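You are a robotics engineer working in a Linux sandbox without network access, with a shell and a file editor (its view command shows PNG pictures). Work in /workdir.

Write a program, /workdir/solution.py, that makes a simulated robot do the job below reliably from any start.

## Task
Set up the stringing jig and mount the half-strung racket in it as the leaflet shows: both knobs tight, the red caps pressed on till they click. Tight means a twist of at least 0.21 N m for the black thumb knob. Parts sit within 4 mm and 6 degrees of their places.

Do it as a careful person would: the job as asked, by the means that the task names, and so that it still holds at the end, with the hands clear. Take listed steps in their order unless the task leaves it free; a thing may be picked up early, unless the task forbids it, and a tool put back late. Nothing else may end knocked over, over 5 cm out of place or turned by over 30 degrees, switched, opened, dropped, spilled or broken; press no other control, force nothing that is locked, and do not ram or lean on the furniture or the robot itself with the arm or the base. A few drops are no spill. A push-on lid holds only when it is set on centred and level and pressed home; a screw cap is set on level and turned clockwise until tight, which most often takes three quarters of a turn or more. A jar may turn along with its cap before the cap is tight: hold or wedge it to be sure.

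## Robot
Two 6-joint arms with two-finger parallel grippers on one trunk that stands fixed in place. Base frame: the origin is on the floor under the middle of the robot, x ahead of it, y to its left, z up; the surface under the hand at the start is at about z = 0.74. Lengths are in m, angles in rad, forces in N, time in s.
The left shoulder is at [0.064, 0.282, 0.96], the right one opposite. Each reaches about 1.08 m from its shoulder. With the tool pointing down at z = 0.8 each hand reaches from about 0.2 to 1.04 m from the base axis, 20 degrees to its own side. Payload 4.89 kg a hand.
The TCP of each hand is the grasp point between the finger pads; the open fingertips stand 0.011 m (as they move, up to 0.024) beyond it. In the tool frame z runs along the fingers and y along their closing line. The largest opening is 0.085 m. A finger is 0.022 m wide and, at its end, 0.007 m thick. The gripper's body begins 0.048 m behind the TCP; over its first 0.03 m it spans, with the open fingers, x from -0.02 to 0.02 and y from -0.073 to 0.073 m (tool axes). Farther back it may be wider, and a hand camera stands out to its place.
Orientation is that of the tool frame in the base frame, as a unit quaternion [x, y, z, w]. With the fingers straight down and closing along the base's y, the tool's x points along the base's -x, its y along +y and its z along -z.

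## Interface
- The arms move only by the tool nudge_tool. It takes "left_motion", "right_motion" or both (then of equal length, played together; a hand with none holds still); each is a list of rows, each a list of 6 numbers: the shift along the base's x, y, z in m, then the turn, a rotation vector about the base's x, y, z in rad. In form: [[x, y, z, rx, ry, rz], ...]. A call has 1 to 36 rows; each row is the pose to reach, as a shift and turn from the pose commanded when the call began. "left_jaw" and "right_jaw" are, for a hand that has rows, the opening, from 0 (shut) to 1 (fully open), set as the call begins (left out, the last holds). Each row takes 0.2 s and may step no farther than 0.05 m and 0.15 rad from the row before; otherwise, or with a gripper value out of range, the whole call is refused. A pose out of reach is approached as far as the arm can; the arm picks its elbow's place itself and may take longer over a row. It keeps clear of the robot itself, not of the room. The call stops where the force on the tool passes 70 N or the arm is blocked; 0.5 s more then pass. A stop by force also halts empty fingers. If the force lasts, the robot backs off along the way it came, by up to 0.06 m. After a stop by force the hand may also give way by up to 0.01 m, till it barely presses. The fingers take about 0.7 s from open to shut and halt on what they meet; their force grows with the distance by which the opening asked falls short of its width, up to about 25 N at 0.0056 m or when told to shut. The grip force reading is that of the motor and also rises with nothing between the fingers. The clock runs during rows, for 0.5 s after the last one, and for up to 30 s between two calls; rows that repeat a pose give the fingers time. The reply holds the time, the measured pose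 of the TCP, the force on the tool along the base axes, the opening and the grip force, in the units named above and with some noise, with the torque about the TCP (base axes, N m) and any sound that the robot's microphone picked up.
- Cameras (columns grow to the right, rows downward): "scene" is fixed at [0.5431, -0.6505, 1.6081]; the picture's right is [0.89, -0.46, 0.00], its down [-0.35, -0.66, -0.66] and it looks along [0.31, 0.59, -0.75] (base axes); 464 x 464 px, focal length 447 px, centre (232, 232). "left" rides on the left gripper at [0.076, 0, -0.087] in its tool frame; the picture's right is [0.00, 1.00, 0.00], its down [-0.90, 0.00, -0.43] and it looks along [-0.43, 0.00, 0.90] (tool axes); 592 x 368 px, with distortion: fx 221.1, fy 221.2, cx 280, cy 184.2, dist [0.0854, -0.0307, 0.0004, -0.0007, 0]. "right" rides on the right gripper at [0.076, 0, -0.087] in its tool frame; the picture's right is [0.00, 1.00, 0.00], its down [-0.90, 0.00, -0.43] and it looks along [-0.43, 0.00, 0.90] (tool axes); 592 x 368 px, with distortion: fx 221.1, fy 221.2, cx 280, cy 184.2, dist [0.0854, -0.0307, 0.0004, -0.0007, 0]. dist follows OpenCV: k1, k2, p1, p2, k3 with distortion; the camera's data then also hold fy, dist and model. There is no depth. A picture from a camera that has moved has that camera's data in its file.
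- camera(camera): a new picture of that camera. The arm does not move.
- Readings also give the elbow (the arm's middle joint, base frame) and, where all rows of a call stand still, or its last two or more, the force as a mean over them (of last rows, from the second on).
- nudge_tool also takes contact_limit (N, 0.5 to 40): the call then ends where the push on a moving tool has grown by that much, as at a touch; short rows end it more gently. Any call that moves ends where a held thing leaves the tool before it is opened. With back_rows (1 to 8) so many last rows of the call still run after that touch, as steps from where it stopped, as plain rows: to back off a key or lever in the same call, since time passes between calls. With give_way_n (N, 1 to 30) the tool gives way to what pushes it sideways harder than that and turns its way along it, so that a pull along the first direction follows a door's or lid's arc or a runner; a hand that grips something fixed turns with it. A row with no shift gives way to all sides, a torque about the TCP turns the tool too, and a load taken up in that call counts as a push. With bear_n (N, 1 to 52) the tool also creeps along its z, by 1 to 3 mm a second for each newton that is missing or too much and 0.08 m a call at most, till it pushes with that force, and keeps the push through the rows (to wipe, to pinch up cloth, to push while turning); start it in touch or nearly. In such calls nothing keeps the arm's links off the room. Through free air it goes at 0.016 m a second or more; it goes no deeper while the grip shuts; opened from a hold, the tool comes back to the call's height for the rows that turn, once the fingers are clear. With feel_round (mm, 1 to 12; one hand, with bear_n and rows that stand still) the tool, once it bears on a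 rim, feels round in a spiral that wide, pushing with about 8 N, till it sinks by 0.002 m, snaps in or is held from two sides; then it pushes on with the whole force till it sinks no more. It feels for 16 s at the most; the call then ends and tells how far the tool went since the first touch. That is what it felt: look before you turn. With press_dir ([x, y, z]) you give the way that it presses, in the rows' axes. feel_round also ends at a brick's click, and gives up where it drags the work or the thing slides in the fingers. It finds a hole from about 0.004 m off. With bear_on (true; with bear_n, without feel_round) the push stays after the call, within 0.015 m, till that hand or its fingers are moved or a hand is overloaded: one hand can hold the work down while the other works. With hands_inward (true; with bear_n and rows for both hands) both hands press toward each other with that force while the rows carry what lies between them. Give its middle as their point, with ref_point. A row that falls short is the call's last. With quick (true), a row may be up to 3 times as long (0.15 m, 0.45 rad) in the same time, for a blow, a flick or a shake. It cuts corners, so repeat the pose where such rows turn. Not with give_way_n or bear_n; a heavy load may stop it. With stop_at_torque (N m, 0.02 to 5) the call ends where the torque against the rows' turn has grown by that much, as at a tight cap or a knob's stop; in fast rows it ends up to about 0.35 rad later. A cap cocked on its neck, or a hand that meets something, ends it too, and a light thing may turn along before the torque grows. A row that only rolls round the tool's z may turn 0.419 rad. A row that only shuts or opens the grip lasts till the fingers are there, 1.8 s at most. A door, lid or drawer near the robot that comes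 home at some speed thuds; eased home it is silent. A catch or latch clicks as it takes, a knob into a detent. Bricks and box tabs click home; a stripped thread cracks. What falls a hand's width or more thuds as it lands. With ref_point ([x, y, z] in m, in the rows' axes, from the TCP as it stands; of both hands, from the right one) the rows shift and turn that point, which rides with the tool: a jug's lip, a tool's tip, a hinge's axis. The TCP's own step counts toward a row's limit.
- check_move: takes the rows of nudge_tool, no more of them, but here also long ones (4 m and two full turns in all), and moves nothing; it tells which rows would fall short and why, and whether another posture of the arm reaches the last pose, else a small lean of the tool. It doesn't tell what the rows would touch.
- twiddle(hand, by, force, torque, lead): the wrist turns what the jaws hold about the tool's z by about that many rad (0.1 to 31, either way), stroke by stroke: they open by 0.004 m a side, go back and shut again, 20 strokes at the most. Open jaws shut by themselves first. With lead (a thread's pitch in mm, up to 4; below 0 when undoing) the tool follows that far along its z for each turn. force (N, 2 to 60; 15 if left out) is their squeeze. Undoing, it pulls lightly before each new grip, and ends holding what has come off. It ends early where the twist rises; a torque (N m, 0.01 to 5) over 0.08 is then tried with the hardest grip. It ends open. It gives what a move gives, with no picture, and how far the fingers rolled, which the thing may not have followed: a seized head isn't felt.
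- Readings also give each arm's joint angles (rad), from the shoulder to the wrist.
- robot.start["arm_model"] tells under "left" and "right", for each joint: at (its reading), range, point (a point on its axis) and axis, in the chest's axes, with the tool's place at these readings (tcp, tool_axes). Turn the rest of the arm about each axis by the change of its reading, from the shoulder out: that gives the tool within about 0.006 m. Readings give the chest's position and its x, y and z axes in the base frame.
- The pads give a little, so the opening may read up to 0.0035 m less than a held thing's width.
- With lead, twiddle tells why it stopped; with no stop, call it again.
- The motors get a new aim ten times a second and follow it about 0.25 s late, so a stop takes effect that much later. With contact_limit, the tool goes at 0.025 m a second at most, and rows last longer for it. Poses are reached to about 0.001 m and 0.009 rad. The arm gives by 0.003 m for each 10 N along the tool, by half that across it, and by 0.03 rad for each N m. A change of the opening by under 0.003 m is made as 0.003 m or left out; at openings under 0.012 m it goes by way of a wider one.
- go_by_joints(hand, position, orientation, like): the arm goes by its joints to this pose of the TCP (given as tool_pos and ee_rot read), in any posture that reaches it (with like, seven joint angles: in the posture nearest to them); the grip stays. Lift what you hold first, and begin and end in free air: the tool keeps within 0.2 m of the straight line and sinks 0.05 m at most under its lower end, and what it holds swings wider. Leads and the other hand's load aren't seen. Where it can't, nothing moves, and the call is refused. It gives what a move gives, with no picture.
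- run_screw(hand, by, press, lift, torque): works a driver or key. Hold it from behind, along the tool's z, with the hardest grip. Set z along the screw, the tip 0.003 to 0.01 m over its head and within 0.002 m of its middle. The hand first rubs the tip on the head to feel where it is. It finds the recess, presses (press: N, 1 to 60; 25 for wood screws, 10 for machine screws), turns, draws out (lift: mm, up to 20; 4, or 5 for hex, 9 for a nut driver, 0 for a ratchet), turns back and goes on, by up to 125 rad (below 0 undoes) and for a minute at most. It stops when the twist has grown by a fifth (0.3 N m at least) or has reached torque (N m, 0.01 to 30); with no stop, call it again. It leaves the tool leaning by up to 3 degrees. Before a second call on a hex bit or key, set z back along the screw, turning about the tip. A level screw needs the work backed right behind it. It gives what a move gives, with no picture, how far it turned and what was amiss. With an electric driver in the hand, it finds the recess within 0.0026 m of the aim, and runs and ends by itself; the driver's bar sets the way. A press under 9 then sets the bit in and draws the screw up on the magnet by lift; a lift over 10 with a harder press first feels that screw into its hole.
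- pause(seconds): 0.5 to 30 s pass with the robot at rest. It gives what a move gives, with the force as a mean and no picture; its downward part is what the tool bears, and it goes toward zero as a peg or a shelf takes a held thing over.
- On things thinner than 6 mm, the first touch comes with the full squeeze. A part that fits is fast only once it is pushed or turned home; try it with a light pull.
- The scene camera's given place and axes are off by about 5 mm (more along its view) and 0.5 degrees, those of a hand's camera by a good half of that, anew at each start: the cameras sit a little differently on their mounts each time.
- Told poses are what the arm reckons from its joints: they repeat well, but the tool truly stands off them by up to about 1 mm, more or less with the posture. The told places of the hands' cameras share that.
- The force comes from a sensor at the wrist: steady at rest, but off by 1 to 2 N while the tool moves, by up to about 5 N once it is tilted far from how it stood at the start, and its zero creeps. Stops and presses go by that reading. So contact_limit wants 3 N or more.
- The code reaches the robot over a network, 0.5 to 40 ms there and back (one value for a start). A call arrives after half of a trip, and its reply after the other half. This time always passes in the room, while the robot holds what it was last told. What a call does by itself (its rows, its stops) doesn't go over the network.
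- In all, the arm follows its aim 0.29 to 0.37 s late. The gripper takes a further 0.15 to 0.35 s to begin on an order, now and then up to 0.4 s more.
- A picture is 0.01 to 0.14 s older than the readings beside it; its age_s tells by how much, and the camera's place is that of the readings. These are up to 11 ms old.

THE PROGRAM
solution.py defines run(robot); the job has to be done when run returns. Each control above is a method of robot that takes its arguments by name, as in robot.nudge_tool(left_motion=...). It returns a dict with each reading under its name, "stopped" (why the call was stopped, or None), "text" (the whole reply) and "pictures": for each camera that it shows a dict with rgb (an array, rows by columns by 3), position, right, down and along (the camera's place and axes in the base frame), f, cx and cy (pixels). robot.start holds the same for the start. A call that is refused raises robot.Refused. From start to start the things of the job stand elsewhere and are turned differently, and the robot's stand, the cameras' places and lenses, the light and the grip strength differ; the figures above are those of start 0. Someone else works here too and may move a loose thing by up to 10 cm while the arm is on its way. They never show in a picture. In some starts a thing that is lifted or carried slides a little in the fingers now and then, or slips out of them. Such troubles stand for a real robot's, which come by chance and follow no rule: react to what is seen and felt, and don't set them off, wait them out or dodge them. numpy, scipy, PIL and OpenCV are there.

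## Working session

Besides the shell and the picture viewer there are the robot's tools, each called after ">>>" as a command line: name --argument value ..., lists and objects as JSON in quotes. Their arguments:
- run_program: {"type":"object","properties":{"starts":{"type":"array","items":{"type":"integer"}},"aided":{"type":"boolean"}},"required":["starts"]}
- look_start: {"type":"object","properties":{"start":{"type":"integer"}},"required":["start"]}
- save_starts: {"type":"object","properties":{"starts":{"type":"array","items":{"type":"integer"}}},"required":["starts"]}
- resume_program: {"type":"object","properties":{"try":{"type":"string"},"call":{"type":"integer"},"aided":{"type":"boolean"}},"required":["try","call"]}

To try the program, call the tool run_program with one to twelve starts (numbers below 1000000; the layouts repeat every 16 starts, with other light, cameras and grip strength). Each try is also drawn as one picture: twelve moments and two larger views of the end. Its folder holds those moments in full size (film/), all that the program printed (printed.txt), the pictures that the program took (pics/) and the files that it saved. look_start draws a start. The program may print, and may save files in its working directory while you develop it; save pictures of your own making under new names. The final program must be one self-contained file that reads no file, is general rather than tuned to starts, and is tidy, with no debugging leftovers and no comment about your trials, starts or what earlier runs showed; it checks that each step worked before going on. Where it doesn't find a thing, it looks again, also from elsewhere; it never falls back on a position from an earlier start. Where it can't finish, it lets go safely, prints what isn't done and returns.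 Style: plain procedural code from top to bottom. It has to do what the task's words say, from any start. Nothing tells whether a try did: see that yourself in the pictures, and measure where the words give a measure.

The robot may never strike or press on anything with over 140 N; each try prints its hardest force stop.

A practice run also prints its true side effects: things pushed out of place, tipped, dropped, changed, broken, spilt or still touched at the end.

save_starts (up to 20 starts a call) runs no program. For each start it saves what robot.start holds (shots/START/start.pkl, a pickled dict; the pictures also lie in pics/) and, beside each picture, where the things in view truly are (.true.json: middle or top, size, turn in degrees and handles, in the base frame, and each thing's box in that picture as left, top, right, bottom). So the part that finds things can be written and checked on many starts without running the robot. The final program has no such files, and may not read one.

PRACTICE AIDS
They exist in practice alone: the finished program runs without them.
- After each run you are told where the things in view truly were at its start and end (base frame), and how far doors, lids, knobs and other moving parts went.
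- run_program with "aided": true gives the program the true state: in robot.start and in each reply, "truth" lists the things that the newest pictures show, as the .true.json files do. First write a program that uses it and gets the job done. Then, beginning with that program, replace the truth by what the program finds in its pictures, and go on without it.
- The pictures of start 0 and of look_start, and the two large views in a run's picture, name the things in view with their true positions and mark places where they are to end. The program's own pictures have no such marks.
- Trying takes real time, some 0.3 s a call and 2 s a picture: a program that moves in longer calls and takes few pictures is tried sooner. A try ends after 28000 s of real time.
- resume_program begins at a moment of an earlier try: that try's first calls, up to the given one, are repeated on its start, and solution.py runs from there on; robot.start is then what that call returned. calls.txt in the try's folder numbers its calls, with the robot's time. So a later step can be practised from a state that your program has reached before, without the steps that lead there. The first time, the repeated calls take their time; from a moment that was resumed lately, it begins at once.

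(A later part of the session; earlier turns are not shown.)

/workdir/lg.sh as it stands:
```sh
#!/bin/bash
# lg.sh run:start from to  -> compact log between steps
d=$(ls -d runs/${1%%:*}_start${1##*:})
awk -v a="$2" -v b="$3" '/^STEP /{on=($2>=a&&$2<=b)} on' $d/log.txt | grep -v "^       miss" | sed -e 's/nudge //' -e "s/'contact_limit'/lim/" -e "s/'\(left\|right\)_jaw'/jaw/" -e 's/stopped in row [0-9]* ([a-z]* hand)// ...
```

```bash
cd /workdir && grep -E "^(STEP|PICK|!!| !!)|jig moved" runs/019_start87/log.txt | sed 's/  */ /g' | cut -c1-150 | awk '/jig moved/{split($0,a,"at"); if (a[2]!=p && n++%2==0) print; p=a[2]; next} {print}' | sed -n '20,110p'
```

```text
PICK side post at [ 0.7211 -0.3781 0.7877] lean 0 by right tilt 0 cost 0.1 to ('side post', -0.0921, -0.0713, 0.016)
 jig moved [-1.5 0.3] mm at [0.856 0.0359 0.74 ] yaw 0.50
STEP 6 ('shaft rest', 0.0, -0.285, 0.016) after call 161, 1083s (moves 511, cam 88)
PICK shaft rest at [ 0.8186 -0.4401 0.7536] lean 87 by right tilt 62 cost 3.4 to ('shaft rest', 0.0, -0.285, 0.016)
 jig moved [-0.8 -2.3] mm at [0.8551 0.0336 0.74 ] yaw 0.08
STEP 7 ('clamp', -0.022, 0.035, 0.016) after call 178, 1168s (moves 583, cam 95)
PICK clamp at [ 0.616 -0.2438 0.7751] lean 15 by left tilt 0 cost 0.3 to ('clamp', -0.022, 0.035, 0.016)
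 jig moved [1.7 3.1] mm at [0.8565 0.0366 0.74 ] yaw -0.01
STEP 8 ('clamp', 0.022, -0.035, 0.016) after call 198, 1310s (moves 710, cam 104)
PICK clamp at [ 0.6286 -0.325 0.777 ] lean 0 by right tilt 8 cost 0.5 to ('clamp', 0.022, -0.035, 0.016)
 jig moved [-1.8 -1.8] mm at [0.857 0.0349 0.74 ] yaw 0.51
STEP 9 ('racket', 0, 0, 0.076) after call 217, 1382s (moves 769, cam 112)
PICK racket at [0.6855 0.1887 0.7513] lean 91 by right tilt 90 cost 0.2 to ('racket', 0, 0, 0.076)
 jig moved [-1.7 -0.7] mm at [0.8552 0.0347 0.74 ] yaw 0.50
 jig moved [3.3 1.5] mm at [0.8584 0.0363 0.74 ] yaw 0.42
STEP 10 ('disc', 0.0, -0.111, 0.081) after call 244, 1474s (moves 841, cam 125)
PICK disc at [0.9191 0.4516 0.754 ] lean 0 by left tilt 22 cost 1.1 to ('disc', 0.0, -0.111, 0.081)
 jig moved [0.2 0.1] mm at [0.858 0.0366 0.74 ] yaw 0.48
STEP 11 ('disc', 0.0, 0.111, 0.081) after call 262, 1542s (moves 895, cam 133)
PICK disc at [0.9584 0.5289 0.754 ] lean 0 by left tilt 22 cost 1.2 to ('disc', 0.0, 0.111, 0.081)
 jig moved [-0.1 -0. ] mm at [0.8591 0.0355 0.74 ] yaw 0.29
STEP 12 ('knob', 0.0, -0.111, 0.0925) after call 280, 1610s (moves 950, cam 141)
PICK knob at [0.8846 0.3656 0.7597] lean 0 by left tilt 0 cost 1.8 to [0.714 0.138 0.7393]
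PICK knob at [0.7139 0.138 0.7517] lean 0 by right tilt 0 cost 0.2 to ('knob', 0.0, -0.111, 0.0925)
 jig moved [-0.4 0. ] mm at [0.8589 0.0356 0.74 ] yaw -0.21
!! HUNT None
 !! NOT PLACED knob no truth near
PICK knob at [ 0.8498 -0.078 0.8461] lean 32 by right tilt 0 cost 0.6 to ('knob', 0.0, -0.111, 0.0925)
 jig moved [1.4 0.4] mm at [0.8604 0.0357 0.74 ] yaw 0.28
!! HUNT None
 !! NOT PLACED knob no truth near
PICK knob at [ 0.862 -0.0831 0.8459] lean 8 by right tilt 0 cost 0.4 to ('knob', 0.0, -0.111, 0.0925)
 jig moved [1. 0.3] mm at [0.8638 0.0378 0.74 ] yaw -0.48
!! HUNT None
 !! NOT PLACED knob no truth near
PICK knob at [ 0.8624 -0.0788 0.8453] lean 3 by right tilt 0 cost 0.4 to ('knob', 0.0, -0.111, 0.0925)
 jig moved [-0. 0.2] mm at [0.8639 0.0384 0.74 ] yaw -0.47
!! HUNT None
 !! NOT PLACED knob no truth near
PICK knob at [ 0.864 -0.0792 0.8451] lean 4 by right tilt 0 cost 0.5 to ('knob', 0.0, -0.111, 0.0925)
 jig moved [0.6 0.7] mm at [0.866 0.0413 0.74 ] yaw -0.78
STEP 13 ('knob', 0.0, 0.111, 0.0925) after call 447, 3148s (moves 2352, cam 219)
PICK knob at [1.0218 0.463 0.7556] lean 90 by left tilt 105 cost 7.2 to [0.7442 0.4007 0.7556]
PICK knob at [0.74 0.3899 0.7556] lean 90 by left tilt 30 cost 2.8 to [0.756 0.396 0.7393]
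PICK knob at [0.7574 0.3954 0.7517] lean 0 by left tilt 0 cost 0.1 to ('knob', 0.0, 0.111, 0.0925)
 jig moved [ 0.1 -0.1] mm at [0.8681 0.0392 0.74 ] yaw -1.34
STEP 14 ('cap', 0.0921, 0.075, 0.081) after call 502, 3845s (moves 2999, cam 241)
PICK cap at [0.8588 0.443 0.7569] lean 0 by left tilt 15 cost 0.7 to ('cap', 0.0921, 0.075, 0.081)
 jig moved [-0.2 0.1] mm at [0.8667 0.0386 0.74 ] yaw -1.19
STEP 15 ('cap', 0.0921, -0.0713, 0.081) after call 521, 3947s (moves 3087, cam 248)
PICK cap at [ 0.6513 -0.3792 0.7568] lean 0 by right tilt 22 cost 0.9 to ('cap', 0.0921, -0.0713, 0.081)
!! HUNT cap [ 0.6513 -0.3792 0.7568]
 !! NOT PICKED cap score 0.64 
PICK cap at [ 0.6333 -0.3655 0.7568] lean 0 by right tilt 22 cost 0.9 to ('cap', 0.0921, -0.0713, 0.081)
 jig moved [-0.2 -1.4] mm at [0.8645 0.037 0.74 ] yaw -1.42
STEP 16 ('cap', -0.0921, 0.075, 0.081) after call 552, 4076s (moves 3189, cam 264)
PICK cap at [0.8977 0.5142 0.7568] lean 0 by left tilt 15 cost 0.5 to ('cap', -0.0921, 0.075, 0.081)
 jig moved [-0.2 0.1] mm at [0.8673 0.0399 0.74 ] yaw -1.19
STEP 17 ('cap', -0.0921, -0.0713, 0.081) after call 573, 4158s (moves 3258, cam 271)
PICK cap at [0.8557 0.5635 0.7569] lean 18 by left tilt 45 cost 2.1 to ('cap', -0.0921, -0.0713, 0.081)
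 !! NOT PICKED cap score 0.76 
PICK cap at [0.8581 0.5652 0.7532] lean 25 by left tilt 55 cost 3.0 to ('cap', -0.0921, -0.0713, 0.081)
 jig moved [-0.1 0.1] mm at [0.866 0.0392 0.74 ] yaw -0.95
STEP 18 ('awl', 0.062, 0.172, 0.02) after call 598, 4268s (moves 3350, cam 282)
PICK awl at [0.9557 0.3053 0.801 ] lean 0 by left tilt 15 cost 0.2 to ('awl', 0.062, 0.172, 0.02)
 jig moved [0.3 0.3] mm at [0.8678 0.0386 0.74 ] yaw -1.28
STEP 19 ('spool', -0.062, 0.172, 0.016) after call 616, 4320s (moves 3392, cam 289)
PICK spool at [0.8736 0.3048 0.7611] lean 0 by left tilt 8 cost 0.1 to ('spool', -0.062, 0.172, 0.016)
 jig moved [-0.3 0.2] mm at [0.8686 0.041 0.74 ] yaw -1.25
!! HUNT None
STEP 15 ('cap', 0.0921, -0.0713, 0.081) after call 646, 4437s (moves 3472, cam 305)
PICK cap at [ 0.9547 -0.0345 0.8305] lean 1 by right tilt 22 cost 1.1 to ('cap', 0.0921, -0.0713, 0.081)
 jig moved [-0.7 -1.4] mm at [0.8637 0.037 0.74 ] yaw -1.31
```

```bash
cd /workdir && ./lg.sh 019:87 12 12 230 | awk '/PICK knob at \[.7139/{on=1} on' | grep -v "nudge\|jaw: 1.0" | head -100
```

```text
PICK knob at [.7139 .138 .7517] lean 0 by right tilt 0 cost 0.2 to ('knob', 0.0, -.111, .0925)
 #297 t700 l n12 -> [.4197 .3593 1.06 ] w.0408 F[ 0.3 -0.2 -0.2] 
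 #298 t704 r n16 {jaw: .471} -> [.7134 .1378 .8977] w.0400 F[-0.7 0.7 -1.2] 
 #299 snap right
 shown knob 0.86 views 1.0 lean 0.0 no truth near
 #300 t706 r n6 -> [.7136 .137 .8024] w.0400 F[ 0.2 -0.3 -0.4] 
 #301 snap right
 shown knob 0.67 views 1.0 lean 0.0 no truth near
 #302 t708 r n3 -> [.7118 .1375 .8021] w.0400 F[ 0. -0.1 -1.1] 
 #303 t711 r n9 {lim: 5} -> [.7125 .1376 .7726] w.0400 F[-0.2 0.3 -0.9] 
 #304 t713 r n4 {jaw: 0.0} -> [.7125 .1376 .7726] w.0316 F[-0.3 0.2 -0.8] 
 picked score 0.54 no truth near
 carry 17 17 32 48 64 80 96 98 98 102 111 111 106 113 121 123 123 via [.7125 .0578 .8526]
 #305 t718 r n19 -> [ .8596 -.0754 .8948] w.0316 F[-1. 0.8 -1.1] 
 #306 snap right
 load moved [-0. 0.1 -0.1] mm [-0. 0.4 0. ] deg like 0.75 no truth near
 jig moved [0.1 0.1] mm at [.8592 .0356 0.74 ] yaw -0.20
 #307 t720 r n4 -> [ .8591 -.0754 .8851] w.0316 F[-0.1 0.4 -1.6] 
 #308 snap right
 load moved [-0. 0. 0.4] mm [-0. 0.3 0. ] deg like 0.75 no truth near
 jig moved [-0.4 0. ] mm at [.8589 .0356 0.74 ] yaw -0.21
 #309 t722 r n4 -> [ .8583 -.0756 .8855] w.0316 F[-0.1 0.3 -0.9] 
 #310 t725 r n10 {lim: 4} -> [ .8583 -.0754 .8767] w.0316 F[-0.2 0.7 -1.5] : TOUCH
 #311 t742 r n3 {'bear_n': 9, 'feel_round': 3} -> [ .8496 -.0783 .8708] w.0316 F[19.8 10.3 -0.2] 
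 | the right tool went since the first touch: [-.0078, -.0025, -.0006]
 left to go 4.7 
 #312 t812 twidd r n0 {'by': 20, 'force': 20, 'torque': 0.3, 'lead': 1.0} -> [ .8481 -.0792 .8692] w.0472 F[ 0.1 0.2 -1.3] 
 | fingers rolled: 18.151 / strokes: 7
 #313 t879 twidd r n0 {'by': 20, 'force': 20, 'torque': 0.3, 'lead': 1.0} -> [ .8473 -.0783 .867 ] w.0472 F[-0.3 0.5 -1.4] 
 | fingers rolled: 15.708 / strokes: 6
 #314 t917 twidd r n0 {'by': 20, 'force': 20, 'torque': 0.3, 'lead': 1.0} -> [ .8482 -.0789 .8666] w.0472 F[ 0.1 0.2 -0.9] the twist at the wrist rose to the torque asked for
 | fingers rolled: 3.927 / strokes: 4 / stopped: the twist at the wrist rose to the torque asked for
 #315 t919 r n4 {jaw: .602} -> [ .8482 -.0789 .8666] w.0512 F[ 0.1 0.2 -1.1] 
 #316 t920 r n4 -> [ .8481 -.0787 .8988] w.0512 F[ 0.3 0. -2.2] 
 #317 snap right
 shown knob 0.16 views 1.0 lean 0.1 no truth near
 #319 snap right
 #321 snap right
 #323 snap right
 #325 snap right
 shown knob 0.22 views 1.0 lean 0.0 no truth near
 shown knob 0.10 views 0.9 lean 0.0 no truth near
 shown knob 0.03 views 0.9 lean 0.0 no truth near
 shown knob 0.06 views 1.0 lean 0.0 no truth near
!! HUNT None
 after hunt {}
 !! NOT PLACED knob no truth near
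PICK knob at [ .8498 -.078 .8461] lean 32 by right tilt 0 cost 0.6 to ('knob', 0.0, -.111, .0925)
 #327 snap right
 #328 t948 r n17 {jaw: .471} -> [ .8396 -.0784 .9149] w.0396 F[-0.1 1.2 -0.7] 
 #329 snap right
 shown knob 0.58 views 1.0 lean 10.6 no truth near
 #330 t950 r n5 -> [ .8457 -.078 .8928] w.0396 F[ 0.5 0. -0.2] 
 #331 snap right
 shown knob 0.61 views 1.0 lean 0.1 no truth near
 #332 t952 r n4 -> [ .8481 -.0794 .8941] w.0396 F[ 0.1 -0.3 -1.2] 
 #333 t954 r n9 {lim: 5} -> [ .8486 -.0782 .8638] w.0396 F[-0.3 0.5 -0.6] 
 #334 t956 r n4 {jaw: 0.0} -> [ .8487 -.0787 .8639] w.0316 F[0.4 0.9 0.9] 
 picked score 0.56 no truth near
 carry 122 122 122 123 via [ .8487 -.0787 .8945]
 #335 t959 r n7 -> [ .8587 -.0749 .8844] w.0316 F[ -2.4 1.1 -30. ] 
 carry 122 122 123 via [ .8587 -.0749 .8945]
 #336 t961 r n5 -> [ .8591 -.0732 .9023] w.0324 F[ -0.2 4.3 -32.1] 
 carry 130 130 122 123 via [ .8591 -.0732 .9023]
 #337 t964 r n6 -> [ .8593 -.0767 .8957] w.0320 F[ -0.4 2.6 -29.9] 
 #338 snap right
 load moved [-0. 0. 2.7] mm [ 0. -0.1 -0. ] deg like 0.41 no truth near
 jig moved [ 0.1 -0.3] mm at [.859 .0353 0.74 ] yaw 0.22
 #339 t966 r n4 -> [ .8604 -.0794 .8896] w.0316 F[ -0.1 -5.3 -25. ] 
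 #340 snap right
 load moved [ 0. -0.1 0.2] mm [-0. 0.1 -0. ] deg like 0.44 no truth near
 jig moved [1.4 0.4] mm at [.8604 .0357 0.74 ] yaw 0.28
 #341 t967 r n4 -> [ .8624 -.0767 .8887] w.0316 F[ 0.1 -9.6 -23.4] 
 #342 t968 r n11 {lim: 4} -> [ .8623 -.0763 .8886] w.0316 F[ 0.3 0.3 -28.5] : TOUCH
 #343 t973 r n3 {'bear_n': 9, 'feel_round': 3} -> [ .8626 -.0846 .8685] w.0316 F[ -2.1 -0.7 -26.5] : it sank and bears again, or is held from two sides
 | the right tool went since the first touch: [.0003, -.0089, -.0203]
 left to go 0.4 
 #344 t986 twidd r n0 {'by': 20, 'force': 20, 'torque': 0.3, 'lead': 1.0} -> [ .8628 -.0848 .8697] w.0472 F[ 0.4 0.2 -1.1] the twist at the wrist rose to the torque asked for
 | fingers rolled: 0.0 / strokes: 2 / stopped: the twist at the wrist rose to the torque asked for
 #345 t988 r n4 {jaw: .602} -> [ .8628 -.0848 .8698] w.0512 F[ 0.4 0.3 -0.9] 
 #346 t989 r n4 -> [ .8626 -.0848 .8994] w.0512 F[ 0.2 0. -1.4] 
 #347 snap right
 shown knob 0.08 views 1.0 lean 0.0 no truth near
 #349 snap right
 #351 snap right
 #353 snap right
 #355 snap right
 shown knob 0.10 views 1.0 lean 0.0 no truth near
 shown knob 0.08 views 0.9 lean 0.0 no truth near
 shown knob 0.22 views 0.9 lean 0.0 no truth near
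 shown knob 0.08 views 1.0 lean 0.0 no truth near
!! HUNT None
 after hunt {}
 !! NOT PLACED knob no truth near
PICK knob at [ .862 -.0831 .8459] lean 8 by right tilt 0 cost 0.4 to ('knob', 0.0, -.111, .0925)
 #357 snap right
 #358 t1015 r n15 {jaw: .471} -> [ .8609 -.0856 .9035] w.0400 F[-0.3 -0.1 -0.3] 
 #359 snap right
 shown knob 0.74 views 1.0 lean 1.4 no truth near
 #360 t1017 r n4 -> [ .8619 -.0844 .8938] w.0400 F[ 0.4 0.2 -0.7] 
```

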